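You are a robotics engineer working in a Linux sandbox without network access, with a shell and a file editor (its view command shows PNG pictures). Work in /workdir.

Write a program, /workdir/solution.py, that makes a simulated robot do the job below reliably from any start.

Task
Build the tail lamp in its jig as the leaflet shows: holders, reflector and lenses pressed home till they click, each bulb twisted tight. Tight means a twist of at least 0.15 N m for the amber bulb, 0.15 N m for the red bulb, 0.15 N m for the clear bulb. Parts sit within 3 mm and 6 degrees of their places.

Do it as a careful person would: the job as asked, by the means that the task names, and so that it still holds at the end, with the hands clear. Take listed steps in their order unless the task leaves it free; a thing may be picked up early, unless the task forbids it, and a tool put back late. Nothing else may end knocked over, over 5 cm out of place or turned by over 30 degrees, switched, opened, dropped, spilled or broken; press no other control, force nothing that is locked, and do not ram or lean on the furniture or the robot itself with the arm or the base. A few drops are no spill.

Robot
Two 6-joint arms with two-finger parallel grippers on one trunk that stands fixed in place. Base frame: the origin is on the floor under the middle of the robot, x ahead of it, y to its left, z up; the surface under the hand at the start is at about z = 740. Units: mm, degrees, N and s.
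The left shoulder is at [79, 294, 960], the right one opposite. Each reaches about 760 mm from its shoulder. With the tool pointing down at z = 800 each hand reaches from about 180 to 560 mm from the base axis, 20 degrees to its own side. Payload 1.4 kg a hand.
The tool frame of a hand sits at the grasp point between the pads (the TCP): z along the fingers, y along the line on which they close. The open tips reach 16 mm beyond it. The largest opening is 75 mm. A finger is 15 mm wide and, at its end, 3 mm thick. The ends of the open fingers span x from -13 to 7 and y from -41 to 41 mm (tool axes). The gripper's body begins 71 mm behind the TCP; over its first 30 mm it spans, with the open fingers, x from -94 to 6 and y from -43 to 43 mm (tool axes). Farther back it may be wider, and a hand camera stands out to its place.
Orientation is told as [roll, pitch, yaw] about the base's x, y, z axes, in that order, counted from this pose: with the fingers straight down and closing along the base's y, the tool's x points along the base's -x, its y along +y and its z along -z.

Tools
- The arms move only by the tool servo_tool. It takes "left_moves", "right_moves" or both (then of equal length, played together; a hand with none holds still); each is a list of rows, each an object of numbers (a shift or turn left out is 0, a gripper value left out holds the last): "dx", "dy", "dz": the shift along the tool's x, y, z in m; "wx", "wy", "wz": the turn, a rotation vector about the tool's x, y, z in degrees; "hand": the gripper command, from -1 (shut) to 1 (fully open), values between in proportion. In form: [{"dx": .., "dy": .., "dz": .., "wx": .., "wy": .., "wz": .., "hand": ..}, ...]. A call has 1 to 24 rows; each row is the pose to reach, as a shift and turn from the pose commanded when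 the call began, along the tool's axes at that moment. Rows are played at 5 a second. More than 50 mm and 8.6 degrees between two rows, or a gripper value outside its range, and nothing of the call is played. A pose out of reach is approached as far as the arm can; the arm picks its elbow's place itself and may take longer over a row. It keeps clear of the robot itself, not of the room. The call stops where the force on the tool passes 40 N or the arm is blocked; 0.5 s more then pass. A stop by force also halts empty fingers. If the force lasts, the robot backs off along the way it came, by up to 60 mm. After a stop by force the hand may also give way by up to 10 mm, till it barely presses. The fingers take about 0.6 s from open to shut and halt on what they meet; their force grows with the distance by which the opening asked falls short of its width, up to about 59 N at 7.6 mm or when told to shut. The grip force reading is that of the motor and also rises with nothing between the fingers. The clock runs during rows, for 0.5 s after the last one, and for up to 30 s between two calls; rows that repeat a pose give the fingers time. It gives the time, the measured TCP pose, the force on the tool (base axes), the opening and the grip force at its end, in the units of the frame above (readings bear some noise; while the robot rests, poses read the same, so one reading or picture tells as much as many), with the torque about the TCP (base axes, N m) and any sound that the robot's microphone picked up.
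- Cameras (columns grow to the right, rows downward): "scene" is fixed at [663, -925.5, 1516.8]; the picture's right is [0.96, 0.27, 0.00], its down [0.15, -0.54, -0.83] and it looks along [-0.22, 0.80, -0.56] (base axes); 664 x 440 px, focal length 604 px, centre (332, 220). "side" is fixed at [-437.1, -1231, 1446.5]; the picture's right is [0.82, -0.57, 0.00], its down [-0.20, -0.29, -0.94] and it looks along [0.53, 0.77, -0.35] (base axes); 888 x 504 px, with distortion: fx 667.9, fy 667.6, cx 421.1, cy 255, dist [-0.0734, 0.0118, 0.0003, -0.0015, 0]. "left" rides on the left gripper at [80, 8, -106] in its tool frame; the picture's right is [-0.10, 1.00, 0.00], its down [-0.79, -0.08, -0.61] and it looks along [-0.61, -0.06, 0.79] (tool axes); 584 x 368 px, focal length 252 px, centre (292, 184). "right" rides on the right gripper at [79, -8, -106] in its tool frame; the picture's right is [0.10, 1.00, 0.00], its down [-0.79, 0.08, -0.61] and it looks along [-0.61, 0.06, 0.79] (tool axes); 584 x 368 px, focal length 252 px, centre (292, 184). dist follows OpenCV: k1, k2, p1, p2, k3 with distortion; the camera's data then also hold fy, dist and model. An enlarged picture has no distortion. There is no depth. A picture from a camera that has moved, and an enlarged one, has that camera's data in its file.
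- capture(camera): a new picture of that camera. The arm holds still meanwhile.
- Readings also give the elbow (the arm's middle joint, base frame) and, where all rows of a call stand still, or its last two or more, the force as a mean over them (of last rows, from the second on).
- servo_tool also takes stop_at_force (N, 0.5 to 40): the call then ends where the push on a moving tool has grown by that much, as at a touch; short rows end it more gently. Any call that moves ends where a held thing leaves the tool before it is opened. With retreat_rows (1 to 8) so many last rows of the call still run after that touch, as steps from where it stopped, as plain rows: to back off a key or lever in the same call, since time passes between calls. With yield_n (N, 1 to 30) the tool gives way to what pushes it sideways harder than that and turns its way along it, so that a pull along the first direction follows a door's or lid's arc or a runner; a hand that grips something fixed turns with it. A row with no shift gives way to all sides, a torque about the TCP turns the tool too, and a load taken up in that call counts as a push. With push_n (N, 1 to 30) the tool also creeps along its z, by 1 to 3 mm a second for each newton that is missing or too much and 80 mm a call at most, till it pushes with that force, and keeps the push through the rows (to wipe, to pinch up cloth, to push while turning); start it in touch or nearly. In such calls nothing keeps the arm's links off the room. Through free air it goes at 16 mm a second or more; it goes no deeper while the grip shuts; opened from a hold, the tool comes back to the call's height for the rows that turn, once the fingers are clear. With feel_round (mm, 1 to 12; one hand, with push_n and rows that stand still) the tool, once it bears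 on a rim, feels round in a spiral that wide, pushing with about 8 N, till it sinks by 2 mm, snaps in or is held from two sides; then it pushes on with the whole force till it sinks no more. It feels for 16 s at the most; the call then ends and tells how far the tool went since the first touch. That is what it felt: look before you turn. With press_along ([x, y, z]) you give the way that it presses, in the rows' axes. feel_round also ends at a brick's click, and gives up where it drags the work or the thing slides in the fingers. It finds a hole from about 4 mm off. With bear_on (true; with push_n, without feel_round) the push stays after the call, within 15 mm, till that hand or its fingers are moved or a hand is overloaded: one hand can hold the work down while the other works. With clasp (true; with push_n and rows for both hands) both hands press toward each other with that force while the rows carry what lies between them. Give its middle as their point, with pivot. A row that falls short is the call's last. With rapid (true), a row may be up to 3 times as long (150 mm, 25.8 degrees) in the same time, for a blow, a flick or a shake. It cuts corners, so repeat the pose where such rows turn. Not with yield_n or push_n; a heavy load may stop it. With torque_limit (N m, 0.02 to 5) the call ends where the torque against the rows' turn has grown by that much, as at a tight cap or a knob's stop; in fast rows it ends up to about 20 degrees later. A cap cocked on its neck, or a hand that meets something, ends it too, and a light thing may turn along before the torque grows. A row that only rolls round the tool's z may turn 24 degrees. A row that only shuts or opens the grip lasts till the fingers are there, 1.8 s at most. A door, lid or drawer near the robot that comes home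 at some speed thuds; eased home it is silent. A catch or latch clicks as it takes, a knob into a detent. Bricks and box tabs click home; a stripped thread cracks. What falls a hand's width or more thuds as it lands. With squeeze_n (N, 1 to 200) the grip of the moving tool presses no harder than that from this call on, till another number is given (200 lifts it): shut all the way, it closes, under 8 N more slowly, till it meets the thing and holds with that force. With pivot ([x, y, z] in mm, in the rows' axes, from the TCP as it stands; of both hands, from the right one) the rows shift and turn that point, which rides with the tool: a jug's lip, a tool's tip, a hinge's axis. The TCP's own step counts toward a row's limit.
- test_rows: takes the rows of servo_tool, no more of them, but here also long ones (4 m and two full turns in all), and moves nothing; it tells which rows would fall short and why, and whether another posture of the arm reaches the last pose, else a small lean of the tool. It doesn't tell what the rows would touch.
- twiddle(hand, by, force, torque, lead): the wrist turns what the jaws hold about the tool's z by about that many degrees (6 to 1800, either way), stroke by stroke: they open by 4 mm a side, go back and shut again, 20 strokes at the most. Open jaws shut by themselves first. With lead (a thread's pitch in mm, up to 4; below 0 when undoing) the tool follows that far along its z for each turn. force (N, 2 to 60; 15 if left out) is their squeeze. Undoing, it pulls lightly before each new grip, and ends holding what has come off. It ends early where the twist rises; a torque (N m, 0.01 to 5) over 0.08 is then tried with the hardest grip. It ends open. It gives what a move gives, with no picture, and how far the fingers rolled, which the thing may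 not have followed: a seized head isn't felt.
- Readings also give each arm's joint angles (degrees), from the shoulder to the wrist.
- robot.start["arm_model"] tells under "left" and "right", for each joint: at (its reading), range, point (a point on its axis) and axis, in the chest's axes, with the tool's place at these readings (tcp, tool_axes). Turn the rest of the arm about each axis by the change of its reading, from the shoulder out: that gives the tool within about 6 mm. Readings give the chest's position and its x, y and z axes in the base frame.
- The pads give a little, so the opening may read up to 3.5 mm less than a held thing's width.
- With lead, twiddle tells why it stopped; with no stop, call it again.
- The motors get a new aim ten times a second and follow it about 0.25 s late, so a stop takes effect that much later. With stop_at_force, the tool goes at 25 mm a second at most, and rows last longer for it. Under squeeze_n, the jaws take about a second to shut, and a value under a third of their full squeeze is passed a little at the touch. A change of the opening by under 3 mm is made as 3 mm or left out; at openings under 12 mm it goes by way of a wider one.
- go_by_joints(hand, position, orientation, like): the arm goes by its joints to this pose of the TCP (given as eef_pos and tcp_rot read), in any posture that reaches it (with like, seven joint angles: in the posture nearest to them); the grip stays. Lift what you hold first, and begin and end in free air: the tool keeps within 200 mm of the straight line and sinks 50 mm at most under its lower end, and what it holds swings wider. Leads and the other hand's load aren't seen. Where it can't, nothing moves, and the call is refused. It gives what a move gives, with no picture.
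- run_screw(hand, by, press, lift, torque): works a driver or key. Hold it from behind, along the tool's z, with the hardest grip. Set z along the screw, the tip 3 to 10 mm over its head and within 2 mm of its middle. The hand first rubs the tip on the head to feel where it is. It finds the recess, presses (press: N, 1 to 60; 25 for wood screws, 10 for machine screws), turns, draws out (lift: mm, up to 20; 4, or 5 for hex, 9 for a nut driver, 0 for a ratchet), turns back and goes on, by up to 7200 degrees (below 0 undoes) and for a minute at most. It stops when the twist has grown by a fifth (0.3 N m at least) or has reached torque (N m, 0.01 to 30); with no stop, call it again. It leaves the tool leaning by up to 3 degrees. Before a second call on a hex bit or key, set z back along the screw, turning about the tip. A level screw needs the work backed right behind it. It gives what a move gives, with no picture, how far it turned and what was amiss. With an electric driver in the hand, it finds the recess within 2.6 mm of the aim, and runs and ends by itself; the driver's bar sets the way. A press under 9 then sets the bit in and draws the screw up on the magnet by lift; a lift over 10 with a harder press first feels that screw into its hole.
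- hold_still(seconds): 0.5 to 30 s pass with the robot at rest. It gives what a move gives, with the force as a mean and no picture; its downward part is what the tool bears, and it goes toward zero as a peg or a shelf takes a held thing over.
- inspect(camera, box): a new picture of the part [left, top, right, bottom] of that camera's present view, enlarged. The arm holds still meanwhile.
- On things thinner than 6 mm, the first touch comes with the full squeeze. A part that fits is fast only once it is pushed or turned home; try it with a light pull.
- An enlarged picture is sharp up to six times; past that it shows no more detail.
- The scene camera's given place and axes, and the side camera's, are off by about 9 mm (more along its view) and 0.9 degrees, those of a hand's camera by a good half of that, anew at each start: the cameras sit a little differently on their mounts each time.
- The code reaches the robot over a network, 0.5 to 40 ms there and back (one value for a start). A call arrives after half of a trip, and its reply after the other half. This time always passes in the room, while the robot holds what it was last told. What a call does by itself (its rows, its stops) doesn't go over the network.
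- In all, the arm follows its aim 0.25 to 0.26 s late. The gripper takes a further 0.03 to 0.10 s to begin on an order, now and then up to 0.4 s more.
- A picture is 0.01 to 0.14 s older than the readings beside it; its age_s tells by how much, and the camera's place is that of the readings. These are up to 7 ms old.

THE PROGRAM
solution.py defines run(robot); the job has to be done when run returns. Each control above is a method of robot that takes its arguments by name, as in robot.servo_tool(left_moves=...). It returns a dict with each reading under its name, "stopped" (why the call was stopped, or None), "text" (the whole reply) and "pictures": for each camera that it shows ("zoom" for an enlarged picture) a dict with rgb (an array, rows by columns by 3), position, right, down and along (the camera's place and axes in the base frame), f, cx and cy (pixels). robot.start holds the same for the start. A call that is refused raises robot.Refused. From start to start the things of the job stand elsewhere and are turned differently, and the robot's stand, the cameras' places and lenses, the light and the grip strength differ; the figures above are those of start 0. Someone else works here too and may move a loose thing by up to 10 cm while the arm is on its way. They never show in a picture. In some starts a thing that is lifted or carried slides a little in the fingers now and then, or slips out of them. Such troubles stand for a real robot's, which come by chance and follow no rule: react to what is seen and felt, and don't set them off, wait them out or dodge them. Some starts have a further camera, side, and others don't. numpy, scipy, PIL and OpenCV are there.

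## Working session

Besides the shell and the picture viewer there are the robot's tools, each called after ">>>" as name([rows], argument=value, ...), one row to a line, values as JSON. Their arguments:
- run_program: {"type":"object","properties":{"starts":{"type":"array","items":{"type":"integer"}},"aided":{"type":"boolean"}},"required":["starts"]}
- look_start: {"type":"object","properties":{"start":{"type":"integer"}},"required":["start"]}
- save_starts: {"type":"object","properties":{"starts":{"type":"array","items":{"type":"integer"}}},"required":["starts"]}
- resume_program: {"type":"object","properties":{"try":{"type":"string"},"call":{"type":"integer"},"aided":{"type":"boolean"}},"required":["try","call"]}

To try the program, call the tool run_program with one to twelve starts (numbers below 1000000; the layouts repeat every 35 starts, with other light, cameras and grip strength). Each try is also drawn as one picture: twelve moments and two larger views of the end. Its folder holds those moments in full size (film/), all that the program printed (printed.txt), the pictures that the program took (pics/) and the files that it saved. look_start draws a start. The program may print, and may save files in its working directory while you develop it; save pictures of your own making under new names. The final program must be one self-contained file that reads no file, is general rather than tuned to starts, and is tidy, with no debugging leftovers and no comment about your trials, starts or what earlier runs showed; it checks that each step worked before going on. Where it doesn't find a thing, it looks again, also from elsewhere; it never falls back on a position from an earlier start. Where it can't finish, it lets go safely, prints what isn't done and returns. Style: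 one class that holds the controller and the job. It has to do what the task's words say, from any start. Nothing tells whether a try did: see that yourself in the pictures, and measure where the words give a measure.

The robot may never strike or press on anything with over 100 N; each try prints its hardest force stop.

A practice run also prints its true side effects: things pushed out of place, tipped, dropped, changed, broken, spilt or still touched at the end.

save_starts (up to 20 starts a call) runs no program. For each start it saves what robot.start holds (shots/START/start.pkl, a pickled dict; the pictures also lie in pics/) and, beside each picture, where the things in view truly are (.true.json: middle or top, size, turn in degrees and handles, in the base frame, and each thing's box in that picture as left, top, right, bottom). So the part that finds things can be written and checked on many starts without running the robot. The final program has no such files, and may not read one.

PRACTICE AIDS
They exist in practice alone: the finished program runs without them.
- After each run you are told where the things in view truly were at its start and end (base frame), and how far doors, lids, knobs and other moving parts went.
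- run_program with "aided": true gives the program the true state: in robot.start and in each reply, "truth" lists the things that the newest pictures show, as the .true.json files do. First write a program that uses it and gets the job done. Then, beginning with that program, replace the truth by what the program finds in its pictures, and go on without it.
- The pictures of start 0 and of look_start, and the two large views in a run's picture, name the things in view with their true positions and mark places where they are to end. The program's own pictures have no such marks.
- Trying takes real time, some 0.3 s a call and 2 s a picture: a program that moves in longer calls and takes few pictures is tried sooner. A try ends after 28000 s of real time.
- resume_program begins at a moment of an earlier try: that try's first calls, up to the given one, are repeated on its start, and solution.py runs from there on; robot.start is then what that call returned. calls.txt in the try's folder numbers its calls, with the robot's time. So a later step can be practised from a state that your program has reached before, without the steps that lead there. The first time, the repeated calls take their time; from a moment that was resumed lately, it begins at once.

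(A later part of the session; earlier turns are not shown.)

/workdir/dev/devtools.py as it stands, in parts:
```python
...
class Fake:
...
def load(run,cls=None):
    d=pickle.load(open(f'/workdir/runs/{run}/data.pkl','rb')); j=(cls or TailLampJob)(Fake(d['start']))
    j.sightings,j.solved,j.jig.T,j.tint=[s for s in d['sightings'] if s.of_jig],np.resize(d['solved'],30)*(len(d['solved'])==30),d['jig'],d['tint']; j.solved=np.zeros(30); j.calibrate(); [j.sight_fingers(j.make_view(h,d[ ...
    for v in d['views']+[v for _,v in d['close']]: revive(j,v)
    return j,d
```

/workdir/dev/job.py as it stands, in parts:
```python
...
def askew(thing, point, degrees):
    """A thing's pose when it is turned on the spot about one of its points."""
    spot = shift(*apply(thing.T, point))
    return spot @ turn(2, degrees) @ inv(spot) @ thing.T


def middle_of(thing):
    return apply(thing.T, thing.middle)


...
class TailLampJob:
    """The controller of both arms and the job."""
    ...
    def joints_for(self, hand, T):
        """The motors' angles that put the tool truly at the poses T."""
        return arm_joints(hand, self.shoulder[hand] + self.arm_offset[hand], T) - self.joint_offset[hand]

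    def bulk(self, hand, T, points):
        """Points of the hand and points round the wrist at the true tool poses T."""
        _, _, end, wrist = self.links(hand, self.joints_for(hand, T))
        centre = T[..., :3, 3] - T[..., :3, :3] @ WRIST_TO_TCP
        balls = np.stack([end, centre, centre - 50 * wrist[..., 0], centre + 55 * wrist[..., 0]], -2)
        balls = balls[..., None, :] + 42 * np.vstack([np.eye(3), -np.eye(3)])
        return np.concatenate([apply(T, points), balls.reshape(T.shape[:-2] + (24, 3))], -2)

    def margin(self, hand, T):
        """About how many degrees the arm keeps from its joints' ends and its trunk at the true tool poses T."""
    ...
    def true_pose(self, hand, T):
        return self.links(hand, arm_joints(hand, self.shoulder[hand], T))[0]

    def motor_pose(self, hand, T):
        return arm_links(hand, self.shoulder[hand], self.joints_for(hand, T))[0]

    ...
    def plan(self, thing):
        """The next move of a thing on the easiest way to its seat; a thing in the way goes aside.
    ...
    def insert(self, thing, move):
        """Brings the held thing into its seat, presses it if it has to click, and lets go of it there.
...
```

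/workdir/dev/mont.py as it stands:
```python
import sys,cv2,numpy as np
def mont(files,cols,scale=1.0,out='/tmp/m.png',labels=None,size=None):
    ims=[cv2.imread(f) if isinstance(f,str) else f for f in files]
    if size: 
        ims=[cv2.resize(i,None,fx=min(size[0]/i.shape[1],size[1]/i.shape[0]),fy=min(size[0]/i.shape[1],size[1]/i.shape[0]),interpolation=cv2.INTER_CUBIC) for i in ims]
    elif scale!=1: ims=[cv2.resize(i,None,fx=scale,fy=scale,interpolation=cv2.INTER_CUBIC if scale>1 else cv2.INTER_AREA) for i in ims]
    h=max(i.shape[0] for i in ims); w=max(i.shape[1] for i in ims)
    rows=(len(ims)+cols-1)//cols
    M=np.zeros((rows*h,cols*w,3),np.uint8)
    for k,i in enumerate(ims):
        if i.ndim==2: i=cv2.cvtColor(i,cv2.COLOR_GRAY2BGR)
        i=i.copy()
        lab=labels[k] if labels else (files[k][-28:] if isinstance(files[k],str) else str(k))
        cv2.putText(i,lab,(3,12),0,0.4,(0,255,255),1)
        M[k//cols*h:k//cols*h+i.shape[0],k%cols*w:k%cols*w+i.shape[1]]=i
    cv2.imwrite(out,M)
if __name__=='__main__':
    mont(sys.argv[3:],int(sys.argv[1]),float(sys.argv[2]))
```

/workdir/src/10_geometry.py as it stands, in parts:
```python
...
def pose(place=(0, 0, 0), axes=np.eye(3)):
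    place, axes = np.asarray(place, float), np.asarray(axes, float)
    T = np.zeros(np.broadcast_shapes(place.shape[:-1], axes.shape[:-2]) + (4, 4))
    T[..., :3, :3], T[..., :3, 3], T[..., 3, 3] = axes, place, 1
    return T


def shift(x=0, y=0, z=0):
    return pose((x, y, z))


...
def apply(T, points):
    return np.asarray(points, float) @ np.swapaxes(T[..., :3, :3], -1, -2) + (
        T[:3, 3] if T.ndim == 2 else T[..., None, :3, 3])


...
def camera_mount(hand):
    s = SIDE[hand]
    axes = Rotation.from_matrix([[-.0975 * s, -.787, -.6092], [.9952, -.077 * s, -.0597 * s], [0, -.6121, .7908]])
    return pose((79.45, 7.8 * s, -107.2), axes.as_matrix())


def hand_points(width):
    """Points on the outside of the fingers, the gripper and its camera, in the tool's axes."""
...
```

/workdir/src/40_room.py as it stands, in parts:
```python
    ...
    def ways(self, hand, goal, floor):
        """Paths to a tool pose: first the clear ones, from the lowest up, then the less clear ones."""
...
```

```bash
cd /workdir; cat src/70_seating.py; cat dev/harness.py; cat dev/full.py; cat dev/build.py; cat dev/sm.sh
```

```text
    # ------------------------------------------------------------ seating the parts

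    def lamp_shift(self, view):
        """By what motion the jig and the lamp in it lie off their known place in a view, if they show."""
        lamp = self.jig
        if self.housing.home:
            shape = join(lamp.shape, moved(self.housing.shape, inv(lamp.T) @ self.housing.T))
            lamp = Record(**{**vars(lamp), "shape": shape, "members": [self.housing]})
        tools = self.links(view.hand, view.joints + np.eye(7, 6) * JOINT_PLAY)[0]
        J = between(lamp.T, tools[6] @ inv(tools[:6]) @ lamp.T)
        fit = self.refit(view, lamp, lamp.T, J.T @ J + np.diag(np.square([1.3, 1.3, 1.3, .4, .4, .3])), 5)
        return fit.T @ inv(lamp.T) if fit and fit.found > .5 else None

    def line_up(self, thing, hand):
        """The tool's pose that seats the held thing, as one picture shows both."""
        places = np.array([self.seat(thing), self.tool(hand) @ thing.grip])
        view = self.picture(hand, np.vstack(apply(places, thing.corners)), 2.2)
        self.check_grip(view)
        off = self.lamp_shift(view)
        if off is None:
            off = self.lamp_shift(self.picture(hand))
        return None if off is None else self.upright(hand, off @ places[0])

    def approach(self, thing, move):
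        """Brings the held thing to just over its seat and gives the tool's pose that seats it."""
        hand, fit = move.hand, FITS[thing.kind]
        for _ in range(4):
            goal = self.line_up(thing, hand) if self.still_holds(hand) else None
            if goal is None or angle_between(goal[:3, 2], move.release[:3, 2]) > 14:
                break
            miss = between(shift(z=fit.entry + 6) @ goal, self.tool(hand))
            if norm(miss[:3]) < 6 and norm(miss[3:]) < 5:
                return goal
            climb = goal[2, 3] + fit.hover - self.aim(hand)[2, 3]
            if climb > 8:
                self.rise(hand, climb)
            if not (self.steer(hand, shift(z=fit.hover) @ goal, 3) and self.steer(hand, shift(z=fit.entry + 6) @ goal, 3)):
                self.rise(hand, 12)
        return None

    def clicked(self):
        return any("snap" in line or "click" in line for line in self.heard)

    def press(self, hand, most):
        """Presses the held thing straight down, harder and harder, till it clicks."""
        start = self.aim(hand)
        for load in range(10, most + 12, 4):
            if self.clicked() or self.force(hand)[2] > most or self.bear(hand, start, load):
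                break

    def insert(self, thing, move):
        """Brings the held thing into its seat, presses it if it has to click, and lets go of it there.

        Where it stays on the rim, it is lined up anew and then tried a little to each side.  A bulb
        swings between the pads at such a touch, so it gets only one try from each grasp."""
        hand, fit = move.hand, FITS[thing.kind]
        if not self.travel(hand, shift(z=fit.hover) @ move.release, rest=2):
            return False
        self.heard.clear()
        offsets = np.vstack([np.zeros((2, 3)), ring(fit.play, 0, n=4)[[1, 3, 0, 2]], np.zeros((1, 3)), ring(1.6 * fit.play, 0, n=4)])
        for attempt, (x, y, _) in enumerate(offsets[thing.tries - 1:thing.tries] if thing.kind == "bulb" else offsets):
            goal = self.approach(thing, move)
            if goal is None:
                break
            self.steer(hand, shift(x, y, fit.entry + 2.5) @ goal, 2.5)
            left = self.lower(hand, shift(x, y, fit.catch - 5) @ goal) + fit.catch - 5
            inside = left < (fit.entry + fit.catch) / 2
            if fit.press and (inside or left < 10):
                self.press(hand, fit.press)
            if self.still_holds(hand) and (self.clicked() or inside and (fit.entry > 10 or attempt > 5)):
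                self.ease(hand)
                self.let_go(hand, fit.gap)
                thing.T = shift(z=fit.catch) @ self.seat(thing)
                return True
            self.steer(hand, shift(z=fit.entry + 6) @ goal, 4)
        self.rise(hand, fit.hover)
        return False

    def sight_seated(self, view, thing, expected):
        """The fit of a thing that is expected in its seat, with the lamp's shift in that view, if both show."""
        off = self.lamp_shift(view)
        if off is None:
            return None
        for spread in ((1.2, 1.8, 1.5, 1), (3.5, 3, 7, 3)):
            fit = self.refit(view, thing, off @ expected, self.spread(thing, expected, *spread))
            if fit and fit.found > .55 and fit.colour > .3:
                fit.T, fit.off = self.untwisted(thing, fit.T, expected), off
                return fit
        return None

    def sightings_of(self, thing, expected):
        """The fits of a thing that is expected in its seat, from one side after the other."""
        hand = "left" if self.jig.T[1, 3] > 0 else "right"
        hand = min(SIDE, key=lambda h: (norm(self.aim(h)[:3, 3] - self.parking(h)[:3, 3]) < 60, h != hand))
        for yaw in (None, -60 * SIDE[hand], 40 * SIDE[hand]):
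            view = self.look(hand, self.jig.T[:3, 3], 240, apply(self.jig.T, self.jig.corners), yaw, opening=FULL_OPEN)
            fit = self.sight_seated(view, thing, expected)
            if fit:
                yield fit

    def check_housing(self):
        """Looks at the housing and notes whether it sits in the jig."""
        housing, housing.home = self.housing, False
        for fit in self.sightings_of(housing, self.jig.T):
            if np.less(self.apart(housing, fit.T, fit.off @ self.jig.T), (3, 2.5)).all():
                housing.T = self.jig.T @ step(between(fit.off @ self.jig.T, fit.T) * (.6, .6, 0, 0, 0, .6))
                housing.home = True
                break
        return housing.home

    def left_standing(self, thing):
        """Whether a part that was let go in its seat is still seen there, straight or not."""
        if thing is self.housing or thing.T is None or self.holder_of(thing) or self.apart(thing, thing.T, self.seat(thing))[0] > 12:
            return False
        fit = next(self.sightings_of(thing, thing.T), None)
        if fit and self.apart(thing, fit.T, fit.off @ self.seat(thing))[1] > 7:
            thing.T = inv(fit.off) @ fit.T
        return bool(fit)

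    def overhead(self, thing, longest=0):
        """The easiest grasp from above of a seated thing, and how far it can turn clockwise from there."""
        relief, moves = self.relief(thing), []
        for hand in SIDE:
            for grasp in (grasp for grasp in thing.grasps if abs(grasp.lean) <= 36 and grasp.seating < HOPELESS):
                poses = grasp.poses[::-1]
                cost = worst = self.tool_costs(hand, thing.T @ poses, grasp.width, relief) + abs(grasp.lean) / 12
                for k in range(longest // 15 + 1):
                    worst = np.maximum(worst, np.roll(cost, -k))
                    if k >= 2 or not longest:
                        moves.append(Record(hand=hand, grasp=grasp, grip=inv(poses[worst.argmin()]), skew=0,
                                            stroke=15 * k, cost=worst.min() + longest / (15 * k or 1)))
        return min(moves, key=lambda move: move.cost)

    def take_seated(self, thing, move):
        """Grips a thing that stands in its seat."""
        standing, opening = thing.T, min(move.grasp.width + 30, FULL_OPEN)
        if not self.travel(move.hand, shift(z=40) @ standing @ inv(move.grip), opening, 2):
            return False
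        fit = self.sight_seated(self.picture(move.hand, self.surroundings(thing, 30)), thing, standing)
        if fit:
            thing.T = shift(*apply(fit.T, move.grasp.point) - apply(standing, move.grasp.point)) @ standing
        return bool(fit) and self.take(thing, move)

    def reseat(self, thing):
        """Takes a thing that stands in its seat with a straighter grasp, and seats it anew."""
        move = self.overhead(thing)
        move.release = self.seat(thing) @ inv(move.grip)
        return self.take_seated(thing, move) and self.insert(thing, move)

    def twist(self, hand, angles, **options):
        """Turns the held bulb clockwise.  The hand bears on it meanwhile, which keeps the holder from turning along."""
        axis = shift(*apply(self.aim(hand) @ self.held[hand].grip, (0, 0, GLOBE_Z)))
        return self.play(hand, axis @ turn(2, -np.array(angles)) @ inv(axis) @ self.aim(hand), None, 1, load=BEARING, **options)

    def tighten(self, bulb):
        """Twists a bulb that stands in its holder, stroke by stroke, till it is felt to bear the torque.

        A stop that comes before the thread can have run out has to be felt twice."""
        standing, turned = bulb.T, 0
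        for _ in range(7):
            move = self.overhead(bulb, 165)
            if not self.take_seated(bulb, move):
                bulb.T = standing
                return False
            hand, start, torque = move.hand, self.tool(move.hand), 0
            self.bear(hand, start, BEARING / 2)
            self.bear(hand, start, BEARING)
            if self.twist(hand, np.arange(5, move.stroke - 9, 5), torque_limit=TIGHT + .03):
                self.bear(hand, self.tool(hand), BEARING)
                for _ in range(10):
                    self.twist(hand, [.9])
                    torque = self.reading[hand + "_moment"][2] - WRIST_FRICTION
                    if torque > TIGHT + .02:
                        break
            turned += norm(between(start, self.tool(hand))[3:])
            self.ease(hand)
            self.let_go(hand)
            bulb.T = standing
            if torque >= TIGHT:
                if turned > 60:
                    return True
                turned = 60
        return False
from devtools import *
import os,traceback
LOG=open('log.txt','a',buffering=1)
def say(*a,show=False):
    print(*a,file=LOG)
    if show: print(*a)
class Dev(TailLampJob):
    truth={}; npic=0; ncall=0
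    def call(s,name,**kw):
        r=super().call(name,**kw); s.ncall+=1
        for t in r.get('truth') or []: s.truth[t['name']]=t
        if name=='test_rows' and 'short' in r['text']: say('  test',r['text'][:120])
        if 'clock' in r and name not in('capture','inspect'):
            h='left' if 'left_moves' in kw or kw.get('hand')=='left' else 'right'
            o=' '.join(f'{k[:4]}{v}' for k,v in kw.items() if not k.endswith('_moves')); n=len(kw.get(h+'_moves',[]))
            extra=[l.replace('the force on the tool changed by as much as was asked; the commanded pose now lies on the row\'s line, as far','FORCE..')[:150] for l in r['text'].splitlines() if not l.startswith(('clock','left_','right_','chest','truth','left joints','right joints'))]
            extra=[l.split('..')[0] for l in extra]
            say(f"  #{s.ncall} t{r['clock']:.0f} {h[0]}{name if name!='servo_tool' else n} {o} at{s.tool(h)[:3,3]} F{np.array(r[h+'_wrist_force'])} M{r[h+'_moment'][2]} w{r[h+'_width']} g{r[h+'_grip_force']:.0f}",' | '.join(extra)[:400])
        return r
    def refit(s,view,thing,T,cov,starts=3):
        f=super().refit(view,thing,T,cov,starts)
        if starts==1: return f
        tr=s.truth.get(NAMES.get(thing.name,thing.name))
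        say(f' refit {thing.name}',None if not f else f"q{f.quality:.2f} found{f.found:.2f} col{f.colour:.2f} n{f.count} d{(apply(f.T,thing.middle)-apply(T,thing.middle))} rot{between(T,f.T)[3:]}",f'#{s.ncall}',f"true{tr['centre']} tilt{tr['tilt']} mine{apply(f.T,thing.middle)}" if tr and f else '')
        if f:
            view.items=getattr(view,'items',[])+[(Record(edges=f.points),f.T,f.hits)]; os.makedirs('ov',exist_ok=True); cv2.imwrite(f'ov/{s.ncall:03d}.png',dots(view,view.items))
        return f
    def snap(s,view,kind):
        os.makedirs('cases',exist_ok=True)
        d={k:getattr(s,k) for k in 'joint_offset arm_offset mount tint shoulder chest wanted truth ncall'.split()}
        d['view']={k:getattr(view,k) for k in 'hand f centre size width joints'.split()}; d['png']=cv2.imencode('.png',view.rgb)[1]
        d['things']={n:{k:getattr(t,k) for k in ('T','home','grip','anchor','width') if hasattr(t,k)} for n,t in s.things.items()}
        d['held']={h:t and t.name for h,t in s.held.items()}; d['lean']=s.held[view.hand].grasp.lean
        pickle.dump(d,open(f'cases/{s.ncall:04d}{kind}.pkl','wb'))
    def check_grip(s,view):
        s.snap(view,'g'); t=s.held[view.hand]; a=t.anchor; f=super().check_grip(view)
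        if t.anchor is not a: say(f' SLID {t.name} {between(inv(a),inv(t.anchor))} #{s.ncall}')
        return f
    def line_up(s,thing,hand):
        g=super().line_up(thing,hand); tr=s.truth.get(NAMES.get(thing.name,thing.name)); hs=s.truth.get('tail lamp housing')
        if g is None: say(' lineup None'); return g
        est=apply(s.aim(hand)*0+s.tool(hand)@thing.grip,thing.middle)-apply(g@thing.grip,thing.middle); msg=''
        if tr and hs and thing is not s.housing:
            frame=pose(np.array(hs['centre'])-(0,0,12),s.jig.T[:3,:3]); true=np.array(tr['centre'])-apply(frame@inv(s.housing.T)@s.seat(thing),thing.middle); msg=f"err{est-true} ttilt{tr['tilt']}"
        say(f" lineup {thing.name} est{est} tilt{angle_between((s.tool(hand)@thing.grip)[:3,2],(0,0,1)):.0f} {msg} #{s.ncall}"); return g
    def accept(s,thing,fit,least):
        ok=TailLampJob.accept(thing,fit,least); t=s.truth.get(NAMES.get(thing.name,thing.name))
        say(f' accept {thing.name} {ok}',None if not fit else f"q{fit.quality:.2f} at{apply(fit.T,thing.middle)} tilt{angle_between(fit.T[:3,2],(0,0,1)):.0f}", '' if not(t and fit) else f"err{apply(fit.T,thing.middle)-t['centre']} ttilt{t['tilt']}",f'#{s.ncall}')
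        return ok
    def which_way_up(s,lens,view,fit):
        f=super().which_way_up(lens,view,fit); say(f' wayup q{fit.quality:.2f} z{fit.T[:3,2]} ->',f and f'q{f.quality:.2f} z{f.T[:3,2]} rings{ring_strength(view,f.T):.2f}'); return f
    def lower(s,hand,goal,force=10):
        r=super().lower(hand,goal,force); say(f' lower left{r:.1f} {s.held[hand] and s.held[hand].name}'); return r
    def attempt(s,action,*a):
        def g(*a):
            try: return action(*a)
            except Exception: say(traceback.format_exc(),show=True); raise
        g.__name__=action.__name__
        return super().attempt(g,*a)
    def plan(s,thing):
        m=super().plan(thing); say(f" plan {thing.name} {m.hand} lean{m.grasp.lean} cost{m.cost:.1f} final={m.final} skew{getattr(m,'skew',0):.0f} to{m.release[:3,3]}"); return m
    def save(s,name='state.pkl'):
        pickle.dump({k:v for k,v in s.__dict__.items() if k not in('robot','reading')}|{'start':s.robot.start},open(name,'wb'))
    def restore(s,path):
        d=pickle.load(open(path,'rb')); st=d.pop('start'); fresh=s.things; s.__dict__.update(d); s.reading=s.robot.start
        for n,t in s.things.items():
            t.tries=0
            if t.rests is t.all_rests: t.rests=fresh[n].all_rests
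            for k in ('all_rests','grasps')+(() if n=='housing' else ('shape','corners')):
                if hasattr(fresh[n],k): setattr(t,k,getattr(fresh[n],k))
        s.housing=s.things['housing']
        for t in s.things.values():
            if t.home and t.T is not None and t is not s.housing: s.housing.shape=join(s.housing.shape,moved(t.shape,inv(s.housing.T)@t.T)); t.T=None
        real=s.robot
        class R:
            start=st
            def __getattr__(_,n): return getattr(real,n)
        s.robot=R()
    def install(s,thing):
        os.makedirs('st',exist_ok=True); s.save(f'st/{s.ncall}.pkl'); return super().install(thing)
def traced(name):
    f=getattr(Dev,name)
    def g(s,*a,**k):
        lab=next((x.name for x in a if hasattr(x,'name')),''); r=f(s,*a,**k)
        v=r if isinstance(r,(bool,np.bool_,type(None))) else between(r.off@s.seat(a[1]),r.T) if name=='sight_seated' else (r.hand,r.grasp.lean,r.stroke,round(r.cost,1)) if name=='overhead' else 'ok'
        say(f'= {name} {lab} -> {v} #{s.ncall} t{s.reading["clock"]:.0f}'); return r
    setattr(Dev,name,g)
for n in 'survey pick set_down insert sight_seated check_housing reseat left_standing tighten install clear_jig locate search overhead'.split(): traced(n)
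def dots(view,items):
    im=view.rgb[...,::-1].copy()
    for sh,T,hits in items:
        for p,h in zip(pixels(view,T,sh.edges).round().astype(int),hits):
            if 0<=p[1]<im.shape[0] and 0<=p[0]<im.shape[1]: im[p[1],p[0]]=(0,255,0) if h else (255,0,255)
    return im
def resumed(robot,path):
    d=pickle.load(open(path,'rb')); j=Dev(Fake(d['start'])); j.robot=robot; j.restore(path); return j
import sys
sys.path.insert(0,'/workdir/dev')
from harness import *
def run(robot):
    Dev(robot).run()
import glob
src=''.join(open(f).read() for f in sorted(glob.glob('/workdir/src/*.py')))
open('/workdir/dev/job.py','w').write(src)
#!/bin/bash
# trouble summary of runs
for d in /workdir/runs/$1*; do echo "== $(basename $d) $(tail -n1 $d/printed.txt | cut -c1-80)"; python3 - $d <<'PY'
import sys,re
L=open(sys.argv[1]+'/log.txt').read().splitlines(); n=0; out=[]
for l in L:
    if l.startswith(' lineup'): n+=1
    if l.startswith('= insert'):
        if n>2: out.append(f"{l[2:].split(' ->')[0]} x{n}")
        n=0
    m=re.search(r'cost([\d.]+)',l)
    if l.startswith('= ') and re.search('-> False',l) and 'left_standing' not in l or 'SLID' in l or 'lineup None' in l or 'sight_seated' in l and 'None' in l: out.append(re.sub(r' t\d+$','',l.strip('= ')).replace(' -> False','!').replace(' -> None','!'))
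    elif l.startswith(' plan') and float(m[1])>25: out.append(' '.join(l.split()[:6]))
    elif 'thud' in l: out.append('THUD '+l.split()[0])
    elif re.search('passed 40|blocked|left the tool|slip',l): out.append('STOP '+l.split()[0])
    elif 'Traceback' in l or 'Error' in l: out.append(l[:100])
o=[]
for x in out:
    if not o or o[-1]!=x: o.append(x)
print('; '.join(o[:28]),'...' if len(o)>28 else '')
PY
done
```

```bash
cd /workdir; grep -n "passed its limit\|blocked" runs/038_start12/log.txt | head -8 | cut -c1-330; grep -n "plan yellow" runs/038_start12/log.txt | head -8; ls runs/038_start12/ | head -20; ls runs/038_start12/st
```

```text
417:  #322 t405 r18  at[ 183.8 -242.5  867.7] F[2.1 0.1 3.2] M0.04 w75.0 g0 stops so far: 1, the hardest at 48 N | stopped in row 17 (right hand): the force on the tool passed its limit at 48 N (the readings are from after the stop) (hand on the robot's body); the 
439:  #338 t427 r18  at[ 180.5 -240.8  868.8] F[ 1.3 -0.9  6.1] M0.06 w75.0 g0 stops so far: 2, the hardest at 55 N | stopped in row 17 (right hand): the force on the tool passed its limit at 55 N (the readings are from after the stop) (hand on the robot's body); the 
454:  #351 t446 r16  at[ 186.1 -240.9  859.3] F[-0.2  1.3  0.1] M-0.02 w74.5 g0 stops so far: 3, the hardest at 55 N | stopped in row 15 (right hand): the force on the tool passed its limit at 40 N (the readings are from after the stop); the commanded pose is now the m
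538:  #427 t496 r16  at[ 182.4 -242.1  862.6] F[-0.1 -0.4  0. ] M-0.03 w75.0 g0 stops so far: 4, the hardest at 55 N | stopped in row 15 (right hand): the force on the tool passed its limit at 40 N (the readings are from after the stop) (hand on the robot's body); the 
567:  #451 t530 r17  at[ 174.4 -242.7  868.3] F[1.  1.4 5.2] M0.04 w75.0 g0 stops so far: 5, the hardest at 55 N | stopped in row 16 (right hand): the force on the tool passed its limit at 53 N (the readings are from after the stop) (hand on the robot's body); the 
576:  #459 t542 r17  at[ 175.5 -241.8  868.1] F[0.5 0.8 5.4] M0.02 w75.0 g0 stops so far: 6, the hardest at 55 N | stopped in row 16 (right hand): the force on the tool passed its limit at 52 N (the readings are from after the stop) (hand on the robot's body); the 
585:  #467 t554 r17  at[ 175.8 -241.3  867.9] F[0.7 0.4 5.1] M0.05 w75.0 g0 stops so far: 7, the hardest at 55 N | stopped in row 16 (right hand): the force on the tool passed its limit at 52 N (the readings are from after the stop) (hand on the robot's body); the 
601:  #478 t568 r17  at[ 178.3 -240.8  867.6] F[1.1 1.1 6.3] M0.04 w75.0 g0 stops so far: 8, the hardest at 58 N | stopped in row 16 (right hand): the force on the tool passed its limit at 58 N (the readings are from after the stop) (hand on the robot's body); the 
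286: plan yellow holder right lean120 cost37.6 final=False skew0 to[ 248.5 -112.6  761.6]
290: plan yellow holder right lean120 cost36.9 final=False skew0 to[ 248.5 -112.6  761.6]
300: plan yellow holder right lean120 cost39.8 final=False skew0 to[ 248.5 -112.6  761.6]
304: plan yellow holder right lean120 cost39.9 final=False skew0 to[ 248.5 -112.6  761.6]
314: plan yellow holder right lean120 cost42.9 final=False skew0 to[ 248.5 -112.6  761.6]
318: plan yellow holder right lean120 cost42.8 final=False skew0 to[ 248.5 -112.6  761.6]
328: plan yellow holder right lean120 cost45.8 final=False skew0 to[ 248.5 -112.6  761.6]
332: plan yellow holder right lean120 cost45.8 final=False skew0 to[ 248.5 -112.6  761.6]
calls.txt
cases
film
film.png
log.txt
ov
pics
printed.txt
solution.py
st
114.pkl
188.pkl
218.pkl
333.pkl
473.pkl
556.pkl
639.pkl
64.pkl
722.pkl
805.pkl
```

```bash
cd /workdir; ls dev; cat dev/devtools.py | head -60; cat dev/leafchk.py
```

```text
__pycache__
abscal.py
abscal2.py
build.py
calres.py
casev.py
colstat.py
devtools.py
ed.py
evalclose.py
evalfind.py
evalline.py
evalplan.py
fingercal.py
fr.py
fr2.py
fr3.py
fr4.py
full.py
geo.py
harness.py
jigcal.py
jigs.pkl
job.py
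kfit.py
kin.py
leafchk.py
lensset.py
list.py
log.txt
mont.py
partcal.py
recal.py
res.py
res.sh
shapefit.py
showcase.py
sm.sh
steps.py
truej.py
import sys,pickle,time,cv2,numpy as np
sys.path.insert(0,'/workdir/dev')
from job import *
from mont import mont
from scipy.optimize import least_squares
np.set_printoptions(precision=1,suppress=True,linewidth=170)
def overlay(view,items,scale=1,mask=False):
    im=cv2.resize(view.rgb[...,::-1],None,fx=scale,fy=scale,interpolation=cv2.INTER_CUBIC)
    if mask:
        c,_=cv2.findContours(cv2.resize(view.mask.astype(np.uint8),im.shape[1::-1],interpolation=cv2.INTER_NEAREST),cv2.RETR_LIST,cv2.CHAIN_APPROX_NONE); cv2.drawContours(im,c,-1,(255,128,0),1)
    for shape,T in items:
        X,u,n,c=visible_edges(view,shape,inv(view.T)@T,np.zeros_like(view.mask))
        for p in ((u+.5)*scale-.5).round().astype(int):
            if 0<=p[1]<im.shape[0] and 0<=p[0]<im.shape[1]: im[p[1],p[0]]=(255,0,255)
    return im
class Fake:
    def __init__(s,start): s.start=start
def start_of(n): return pickle.load(open(f'/workdir/shots/{n}/start.pkl','rb'))
import json,glob
def shot(f):
    p=json.load(open(f[:-3]+'json')); p['rgb']=cv2.imread(f)[...,::-1].copy(); return p
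NAMES={'housing':'tail lamp housing','reflector':'red reflector','leaflet':'tail lamp leaflet','board':'bulb board',**{c+' holder':c+' bulb holder' for c in HOLDER_COLOURS}}
def revive(j,v):
    v.smooth=cv2.GaussianBlur(v.rgb.astype(np.float32),(0,0),.6+v.f/2000); v.colours={}; j.place_view(v); return v
def load(run,cls=None):
    d=pickle.load(open(f'/workdir/runs/{run}/data.pkl','rb')); j=(cls or TailLampJob)(Fake(d['start']))
    j.sightings,j.solved,j.jig.T,j.tint=[s for s in d['sightings'] if s.of_jig],np.resize(d['solved'],30)*(len(d['solved'])==30),d['jig'],d['tint']; j.solved=np.zeros(30); j.calibrate(); [j.sight_fingers(j.make_view(h,d['start']['pictures'][h],75.)) for h in SIDE]
    for v in d['views']+[v for _,v in d['close']]: revive(j,v)
    return j,d
import sys; sys.path.insert(0,'/workdir/dev')
from evalplan import *
for run in sorted(sum((glob.glob('/workdir/runs/'+a+'*') for a in sys.argv[1:]),[])):
    sts=sorted(glob.glob(run+'/st/*.pkl'),key=lambda p:int(p.split('/')[-1][:-4]))
    if not sts: continue
    d=pickle.load(open(sts[0],'rb')); n=int(run.split('start')[-1]); th=truth_of(n%35); L=d['things']['leaflet']; o=th.get('tail lamp leaflet') or d['truth'].get('tail lamp leaflet')
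    mine=None if L.T is None else (middle_of(L).round().tolist(),round(np.degrees(np.arctan2(L.T[1,0],L.T[0,0]))))
    print(run[14:],mine,o and (o['centre'],o['yaw'],o.get('size'),o.get('tilt')))
```

```bash
cd /workdir; sed -n '408,418p' runs/038_start12/log.txt | cut -c1-600; grep -n "^32[0-3]" runs/038_start12/calls.txt | cut -c1-400; ls runs/038_start12/film; grep -c . runs/038_start12/calls.txt
```

```text
  #315 t395 r1 sque50.0 at[ 199.1 -239.8  762. ] F[2. 0. 3.] M0.01 w30.2 g45 
  #316 t396 r1 sque200 at[ 198.5 -239.7  761.8] F[ 0.5  0.9 -1.2] M0.02 w36.2 g0 
  #317 t397 r3  at[ 202.6 -239.   821.1] F[0.1 0.  0. ] M-0.01 w36.2 g0 
= pick yellow holder -> False #317 t397
 plan yellow holder right lean114 cost59.2 final=False skew-24 to[ 248.3 -111.7  761.7]
  #319 t400 r6  at[ 224.9 -230.6  841.1] F[-0.3 -1.2 -0.9] M-0.01 w75.0 g0 
 accept yellow holder True q0.81 at[ 208.2 -240.4  756.7] tilt100 err[-1.8 -2.4  1.7] ttilt102 #320
= locate yellow holder -> True #320 t400
 plan yellow holder right lean114 cost59.5 final=False skew-24 to[ 248.3 -111.7  761.7]
  #322 t405 r18  at[ 183.8 -242.5  867.7] F[2.1 0.1 3.2] M0.04 w75.0 g0 stops so far: 1, the hardest at 48 N | stopped in row 17 (right hand): the force on the tool passed its limit at 48 N (the readings are from after the stop) (hand on the robot's body); the 
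  #324 t407 r6  at[ 200.  -240.2  824.2] F[0.4 0.4 0.8] M-0.01 w75.0 g0 stops so far: 1, the hardest at 48 N
320:320 399.5 s inspect
321:321 400.5 s test_rows
322:322 405.1 s servo_tool
323:323 405.2 s test_rows
00_0s.png
01_37s.png
02_96s.png
03_139s.png
04_195s.png
05_268s.png
06_414s.png
07_571s.png
08_710s.png
09_832s.png
10_1030s.png
11_1180s.png
892
```

View /workdir/runs/038_start12/film.png

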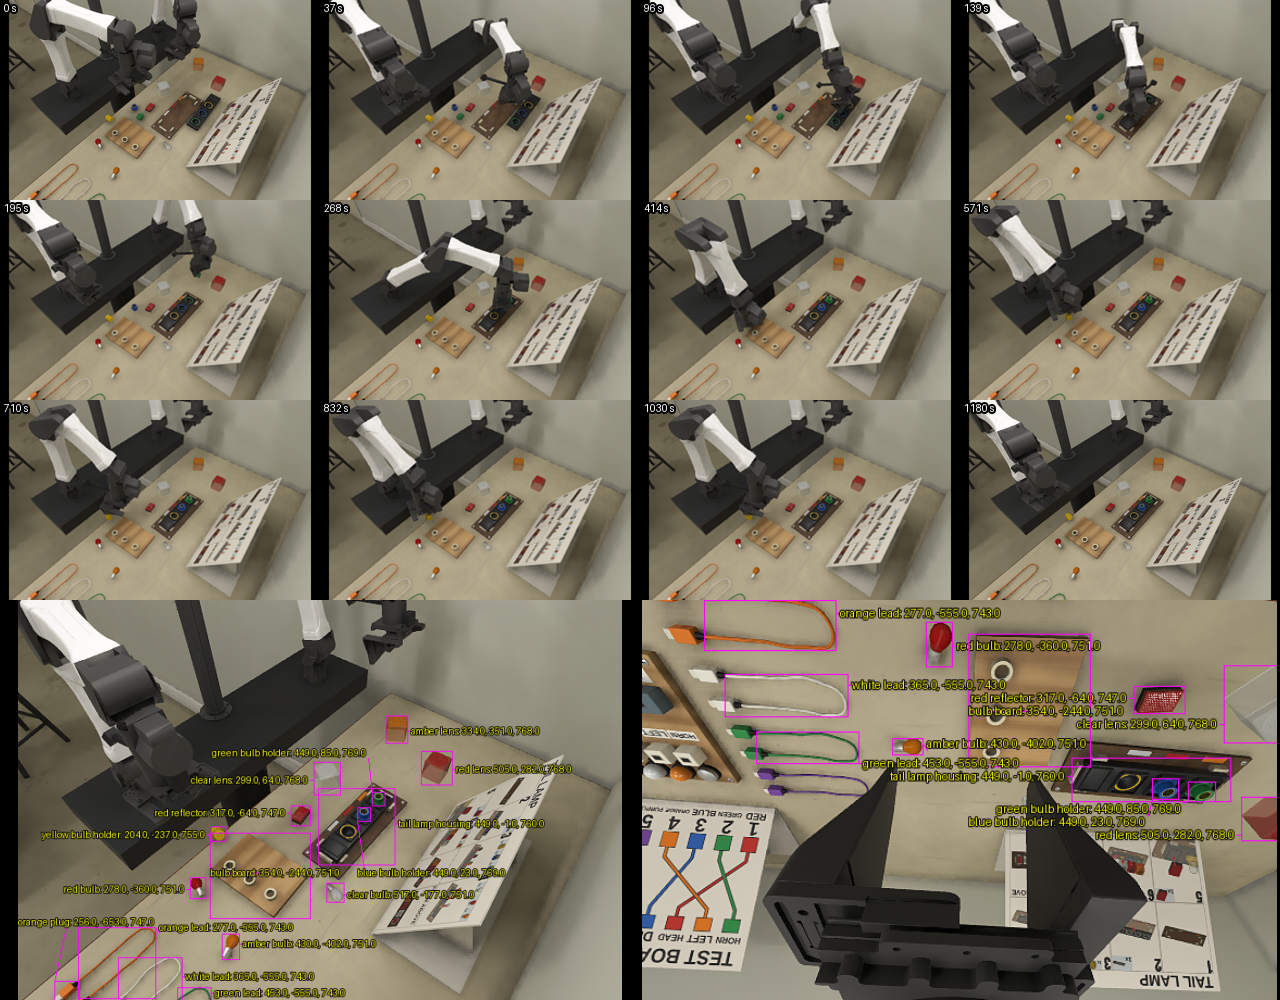

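```bash
cd /workdir/dev; cat evalplan.py | head -50; cat res.sh res.py; cat ed.py
```

```text
from devtools import *
def truth_of(s):
    th={}
    for c in ['scene','left','right','side']:
        try: t=json.load(open(f'/workdir/shots/{s}/pics/000_{c}.true.json'))
        except: continue
        for o in t['things']: th[o['name']]=o
    return th
JIG=pickle.load(open('/workdir/dev/jigs.pkl','rb')) if glob.glob('/workdir/dev/jigs.pkl') else {}
def setup(s,rng):
    st=start_of(s); j=TailLampJob(Fake(st)); th=truth_of(s)
    if s not in JIG:
        vs=[j.make_view(h,st['pictures'][h],75.) for h in SIDE]
        for v in vs: j.balance(v)
        f=j.find(j.jig,vs,slack=6,tries=3); JIG[s]=shift(*f.T[:2,3],748)@turn(2,-90); pickle.dump(JIG,open('/workdir/dev/jigs.pkl','wb'))
    j.jig.T=JIG[s]
    for n,t in j.things.items():
        o=th.get(NAMES.get(n,n))
        if not o: continue
        c=np.array(o['centre'])
        if n=='leaflet': t.T=shift(*c[:2],740)@turn(2,o['yaw'])@shift(0,-94)
        elif n=='board': t.T=shift(*c[:2],740)@turn(2,o['yaw'])
        else:
            tilt=o['tilt'] if o['tilt']!=90 else 101.6
            t.T=shift(*c)@turn(2,rng.uniform(0,360) if tilt>30 else o['yaw'])@turn(1,tilt)@shift(*-t.middle)
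            if tilt>30: t.T=shift(z=j.support(t,c)-apply(t.T,t.corners)[:,2].min())@t.T
    return j
if __name__=='__main__':
  for s in map(int,sys.argv[1:]):
    j=setup(s,np.random.default_rng(s)); out=[]; t0=time.time()
    def do(t,aside):
        for k in range(4):
            t.aside=aside; m=j.plan(t); tl=angle_between((t.T@inv(m.grip))[:3,2],(0,0,-1))
            out.append(f"{t.name[0]}{t.kind[:2].upper()}{'' if m.final else '>'}:{m.hand[0]}{m.grasp.lean}/{tl:.0f}{'s' if m.skew else ''}={m.cost:.0f}")
            t.T=m.release@m.grip
            if m.final: t.home=True; t.T=j.seat(t); return
            if aside: return
    for t in j.loose():
        if t.T is not None and t.kind!='housing' and j.support(t,middle_of(t))==748: do(t,True)
    for kind in ('housing','holder','bulb','reflector','lens'):
        for t in j.things.values():
            if t.kind==kind and t.T is not None: do(t,False)
    print(s,round(time.time()-t0),' '.join(out),flush=True)
#!/bin/bash
python3 /workdir/dev/build.py; sed "s/RUN/$1/;s/CALL/$2/" /workdir/dev/res.py > /workdir/solution.py
import sys
sys.path.insert(0,'/workdir/dev')
from harness import *
def run(robot):
    j=resumed(robot,'/workdir/runs/RUN/st/CALL.pkl'); Dev.survey=lambda s:True; j.run()
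def sub(path, old, new, count=1):
    path='/workdir/src/'+path if not path.startswith('/') else path
    s=open(path).read()
    assert old in s, (path, old[:70])
    open(path,'w').write(s.replace(old,new,count))
def cut(path, a, b, new):
    path='/workdir/src/'+path if not path.startswith('/') else path
    s=open(path).read(); i=s.index(a); j=s.index(b,i) if b else len(s)
    open(path,'w').write(s[:i]+new+s[j:])
```

```bash
cd /workdir; ls runs/038_start12/pics | sed -n '95,112p' | tr '\n' ' '; python3 - <<'E'
import pickle
d=pickle.load(open('/workdir/shots/0/start.pkl','rb'))
print({k:(v if k!='pictures' else None) for k,v in d.items() if k in('arm_model',)})
E
```

```text
227_zoom.json 227_zoom.png 236_zoom.json 236_zoom.png 239_zoom.json 239_zoom.png 251_zoom.json 251_zoom.png 254_zoom.json 254_zoom.png 257_zoom.json 257_zoom.png 266_zoom.json 266_zoom.png 269_zoom.json 269_zoom.png 277_zoom.json 277_zoom.png {'arm_model': {'left': {'at': [16.17, 13.46, 0.0, 94.05, 72.09, 90.46, 15.69], 'range': [[-148.0, 173.0], [-88.0, 118.0], [0.0, 0.0], [2.0, 175.0], [-88.0, 88.0], [2.0, 178.0], [-118.0, 118.0]], 'point': [[60.0, 300.0, -40.9], [79.2, 294.4, 0.0], [79.2, 294.4, 0.0], [138.2, 277.3, 256.7], [380.0, 207.2, 240.2], [418.4, 196.0, 166.5], [380.8, 207.3, 130.9]], 'axis': [[0.0, 0.0, -1.0], [0.2786, 0.9604, 0.0], [0.0, 0.0, 0.0], [0.2786, 0.9604, 0.0], [0.2786, 0.9604, 0.0], [0.9604, -0.2786, 0.007], [-0.0089, -0.0058, 0.9999]], 'slides': [False, False, False, False, False, False, False], 'tcp': [338.0, 208.4, -0.4], 'tool_axes': [[-0.9999, 0.0084, -0.0089], [0.0084, 0.9999, 0.0059], [0.0089, 0.0058, -0.9999]]}, 'right': {'at': [34.34, 21.57, 0.0, 83.28, 74.64, 90.13, 33.8], 'range': [[-148.0, 173.0], [-88.0, 118.0], [0.0, 0.0], [2.0, 175.0], [-88.0, 88.0], [2.0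, 178.0], [-118.0, 118.0]], 'point': [[60.0, -300.0, -40.9], [76.5, -288.7, 0.0], [76.5, -288.7, 0.0], [156.7, -233.9, 245.5], [364.9, -91.7, 240.7], [398.0, -69.0, 167.0], [365.7, -91.2, 131.4]], 'axis': [[0.0, 0.0, 1.0], [-0.5641, 0.8257, 0.0], [0.0, 0.0, 0.0], [-0.5641, 0.8257, 0.0], [-0.5641, 0.8257, 0.0], [-0.8257, -0.5641, -0.0087], [0.0085, 0.003, -1.0]], 'slides': [False, False, False, False, False, False, False], 'tcp': [322.8, -91.2, 0.0], 'tool_axes': [[-0.9999, -0.0095, -0.0085], [-0.0095, 1.0, 0.0029], [0.0085, 0.003, -1.0]]}}}
```

```bash
cd /workdir/dev; cat > /tmp/col.py <<'E'
import sys; sys.path.insert(0,'/workdir/dev')
from evalplan import *
d=pickle.load(open('/workdir/runs/038_start12/st/333.pkl','rb')); j=TailLampJob(Fake(d.pop('start'))); j.__dict__.update(d)
t=j.things['yellow holder']; print(middle_of(t), t.T[:3,2], len(j.failed))
j.failed=j.failed[:5]
m=j.plan(t); print(m.hand,m.grasp.lean,m.skew,m.cost)
for f in sorted(glob.glob('/workdir/runs/038_start12/pics/*_zoom.json')):
    p=json.load(open(f)); 
    axes=np.array([p['right'],p['down'],p['along']]).T
    T=j.true_pose('right',pose(p['position'],axes)@inv(camera_mount('right')))
    if norm(T[:3,3]-(224.9,-230.6,841.1))<2: print(f); start=T; break
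j.wanted['right']=j.motor_pose('right',start)
goal=shift(z=HOVER)@askew(t,t.grasps[0].point,m.skew)@inv(m.grip)
print(start,goal)
path=np.array(next(j.ways('right',goal,47)))
print(len(path))
for T in path:
    P=apply(T,hand_points(75))-j.chest; B=j.bulk('right',T,HAND_CORNERS)-j.chest
    def parts(P):
        x,y,z=P.T; return np.array([np.maximum(x - 161, z + 99), np.maximum(x - 145, np.abs(y) - 15),np.maximum(np.hypot(x - 60, np.abs(y) - 300) - 73, z - 84)])
    a=parts(P); b=parts(B)
    print(T[:3,3],j.joints_for('right',T),round(float(j.margin('right',T)),1),a.min(1),hand_points(75)[a.min(0).argmin()],b.min(1),b.min(0).argmin())
E
OMP_NUM_THREADS=1 python3 /tmp/col.py
```

```text
[ 208.1 -243.3  755.3] [-0.9  0.5 -0.2] 12
right 114 0.0 39.41168029925881
/workdir/runs/038_start12/pics/324_zoom.json
[[  -0.9   -0.4   -0.2  226.7]
 [  -0.4    0.9   -0.1 -231.3]
 [   0.2   -0.    -1.   841.6]
 [   0.     0.     0.     1. ]] [[  -0.9    0.5   -0.2  199.7]
 [   0.5    0.9    0.1 -238.8]
 [   0.2    0.    -1.   821.4]
 [   0.     0.     0.     1. ]]
10
[ 226.7 -231.3  970. ] [ 24.5  -1.9 110.5  80.4  90.4  -2.7] 7.6 [ 92.3 130.8  37.7] [ 91.   0. -97.] [156.9 149.6  37.7] 9
[ 222.1 -233.4  970.1] [ 22.6  -3.2 111.7  80.4  89.5   1.5] 7.6 [ 92.5 138.6  37.9] [ 91.   0. -97.] [157.1 157.2  37.9] 9
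[ 217.8 -235.1  970.2] [ 20.6  -4.5 112.9  80.4  88.6   5.7] 7.6 [ 92.7 146.7  38.1] [ 91. -22. -97.] [157.2 162.   38.1] 7
[ 213.8 -236.5  970.3] [ 18.6  -5.8 114.1  80.4  87.7   9.8] 7.6 [ 92.6 154.3  38.3] [ 91. -22. -97.] [157.  163.5  38.3] 7
[ 210.2 -237.4  970.3] [ 16.7  -7.  115.2  80.5  86.8  14. ] 7.5 [ 92.6 159.7  38.6] [ 91. -22. -97.] [156.3 165.3  38.6] 7
[ 207.  -238.1  970.3] [ 14.7  -8.3 116.4  80.5  85.9  18.2] 7.5 [ 92.6 161.8  38.9] [ 91. -22. -97.] [155.7 167.5  38.9] 7
[ 204.1 -238.5  970.3] [ 12.8  -9.6 117.6  80.5  85.   22.4] 7.5 [ 92.5 164.4  39.3] [ 91. -22. -97.] [155.  170.1  39.3] 7
[ 201.7 -238.7  970.2] [ 10.8 -10.9 118.8  80.6  84.1  26.6] 7.4 [ 92.4 167.5  39.7] [ 91. -22. -97.] [154.2 172.8  39.7] 7
[ 199.7 -238.8  970. ] [  8.9 -12.1 120.   80.6  83.2  30.8] 7.4 [ 92.4 166.1  40.2] [ 91. -22. -97.] [153.3 166.1  40.2] 7
[ 199.7 -238.8  821.4] [  8.9   2.6 144.2  41.7  83.2  30.8] 12.5 [ 11.1 166.1  26.3] [  6.2 -40.5  16. ] [ 26.1 166.1  26.3] 15
```

```bash
cd /workdir/dev; cat >> /tmp/col.py <<'E'
print('---')
for sk in (-24,-12,0):
    goal=shift(z=HOVER)@askew(t,t.grasps[0].point,sk)@inv(m.grip)
    for dz in (30,15,0):
        T=shift(z=dz)@goal
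        P=apply(T,hand_points(75))-j.chest; a=parts(P)
        print(sk,dz,T[:3,3],a.min(1),hand_points(75)[a.min(0).argmin()],P[a.min(0).argmin()]+j.chest)
E
OMP_NUM_THREADS=1 python3 /tmp/col.py | sed -n '/---/,$p'; cd ..; grep "passed its limit" runs/038_start12/log.txt | awk '{print $4,$5,$6,$7}' | head -60 | tr '\n' ';'
```

```text
---
-24 30 [ 199.6 -238.8  851.4] [  0.5 146.7  21.6] [  6.2 -43.5   0. ] [ 161.4 -260.5  852.7]
-24 15 [ 199.6 -238.8  836.4] [ -0.8 146.7  21.6] [  6.2 -51.5 -23. ] [ 158.1 -269.3  860.2]
-24 0 [ 199.6 -238.8  821.4] [ -4.1 146.7  21.6] [  6.2 -57.5 -35. ] [ 154.9 -275.   856.9]
-12 30 [ 199.7 -238.8  851.4] [  5.3 154.9  29.8] [  6.2 -40.5  16. ] [ 166.2 -263.4  837.1]
-12 15 [ 199.7 -238.8  836.4] [  4.4 154.9  29.8] [  6.2 -51.5 -23. ] [ 165.3 -277.2  860.2]
-12 0 [ 199.7 -238.8  821.4] [  2.5 154.9  29.8] [  6.2 -57.5 -35. ] [ 163.4 -283.5  856.9]
0 30 [ 199.7 -238.8  851.4] [ 11.1 166.1  26.3] [  6.2 -40.5  16. ] [ 172.  -269.8  837.1]
0 15 [ 199.7 -238.8  836.4] [ 11.1 166.1  26.3] [  6.2 -40.5  16. ] [ 172.  -269.8  822.1]
0 0 [ 199.7 -238.8  821.4] [ 11.1 166.1  26.3] [  6.2 -40.5  16. ] [ 172.  -269.8  807.1]
at[ 183.8 -242.5 867.7];at[ 180.5 -240.8 868.8];at[ 186.1 -240.9 859.3];at[ 182.4 -242.1 862.6];at[ 174.4 -242.7 868.3];at[ 175.5 -241.8 868.1];at[ 175.8 -241.3 867.9];at[ 178.3 -240.8 867.6];at[ 175. -241.5 868.2];at[ 174.9 -242.5 868.3];at[ 175.5 -241. 868.3];at[ 176.2 -241.6 868.4];at[ 176.7 -241.7 868.;at[ 175.7 -242. 868.1];at[ 175.7 -242. 868.5];at[ 175. -242.5 868.2];at[ 175.2 -241.3 868.1];at[ 177.5 -241.1 868.2];at[ 176.4 -242.4 868.4];at[ 176.3 -243.1 868.;at[ 176. -242.9 867.9];at[ 175.8 -242.5 868.1];at[ 175.3 -241.9 868.2];at[ 176.6 -241.6 867.8];at[ 176. -241.3 868.1];at[ 176.3 -242.6 868.;at[ 175.4 -241.7 868.1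];at[ 176.6 -241.4 868.2];at[ 175.7 -243. 868.1];at[ 176. -241.8 867.9];at[ 176.5 -241.4 867.9];at[ 175. -242.9 867.8];at[ 178.1 -240.8 867.3];at[ 175.5 -242.6 868.1];at[ 175.3 -241.9 868.1];at[ 175.7 -241.1 867.9];at[ 176.1 -241.6 868.1];at[ 177.6 -242.9 868.;at[ 175.7 -241. 868.3];at[ 175.6 -241.7 868.1];at[ 175.8 -243.1 868.5];at[ 176.1 -241.8 868.;at[ 175.6 -241.9 868.2];at[ 176.6 -242. 868.;at[ 175.4 -241.2 868.3];at[ 176. -242.5 868.4];at[ 176.5 -241.1 868.;at[ 176.5 -241.4 868.3];at[ 175.7 -242.2 868.2];at[ 175.3 -241.4 868.;at[ 175.5 -242.3 868.2];at[ 175.8 -240.7 868.3];at[ 175. -241.9 868.2];at[ 175.9 -241.4 868.1];at[ 176. -241.5 868.;at[ 176.5 -240.8 868.1];at[ 175.1 -242.2 868.5];
```

```bash
cd /workdir; python3 dev/mont.py 2 1 runs/038_start12/film/06_414s.png runs/038_start12/film/07_571s.png runs/038_start12/film/09_832s.png runs/038_start12/film/10_1030s.png
```

```text
(no output)
```

```bash
cd /workdir; sed -n '560,580p' runs/038_start12/log.txt | cut -c1-200
```

```text
  #446 t521 r3  at[ 197.5 -237.4  818.9] F[ 0.3  0.5 -0.7] M0.0 w36.5 g0 stops so far: 4, the hardest at 55 N
= pick yellow holder -> False #446 t521
 plan yellow holder right lean114 cost77.5 final=False skew-12 to[ 248.3 -111.7  761.7]
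  #448 t525 r13  at[ 220.4 -230.4  839.7] F[-0.3 -0.5 -0.1] M0.0 w75.0 g0 stops so far: 4, the hardest at 55 N
 accept yellow holder True q0.89 at[ 201.7 -240.5  755.9] tilt109 err[-2.3 -3.5  0.9] ttilt110 #449
= locate yellow holder -> True #449 t525
 plan yellow holder right lean114 cost78.4 final=False skew-12 to[ 248.3 -111.7  761.7]
  #451 t530 r17  at[ 174.4 -242.7  868.3] F[1.  1.4 5.2] M0.04 w75.0 g0 stops so far: 5, the hardest at 55 N | stopped in row 16 (right hand): the force on the tool passed its limit at 53 N (the readi
  #453 t532 r6  at[ 193.6 -238.   822. ] F[ 0.1 -1.   0.8] M-0.02 w75.0 g0 stops so far: 5, the hardest at 55 N
 refit yellow holder q0.03 found0.19 col0.14 n259 d[ 0.9  1.8 -0.2] rot[-0.1  0.4  0.1] #454 true[204.0, -237.0, 755.0] tilt110 mine[ 202.6 -238.6  755.7]
= pick yellow holder -> False #454 t532
 plan yellow holder right lean114 cost78.4 final=False skew-12 to[ 248.3 -111.7  761.7]
  #456 t537 r17  at[ 218.3 -230.5  839.9] F[0.7 0.  0.5] M-0.02 w75.0 g0 stops so far: 5, the hardest at 55 N
 accept yellow holder True q0.89 at[ 201.5 -240.4  755.8] tilt109 err[-2.5 -3.4  0.8] ttilt110 #457
= locate yellow holder -> True #457 t537
 plan yellow holder right lean114 cost78.4 final=False skew-12 to[ 248.3 -111.7  761.7]
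  #459 t542 r17  at[ 175.5 -241.8  868.1] F[0.5 0.8 5.4] M0.02 w75.0 g0 stops so far: 6, the hardest at 55 N | stopped in row 16 (right hand): the force on the tool passed its limit at 52 N (the readi
  #461 t544 r6  at[ 192.7 -237.4  822.4] F[ 1.4 -0.6  0.5] M-0.06 w75.0 g0 stops so far: 6, the hardest at 55 N
 refit yellow holder q0.02 found0.17 col0.10 n259 d[0.8 2.1 0.2] rot[0.  0.4 0. ] #462 true[204.0, -237.0, 755.0] tilt110 mine[ 202.3 -238.3  756. ]
= pick yellow holder -> False #462 t544
 plan yellow holder right lean114 cost78.4 final=False skew-12 to[ 248.3 -111.7  761.7]
```

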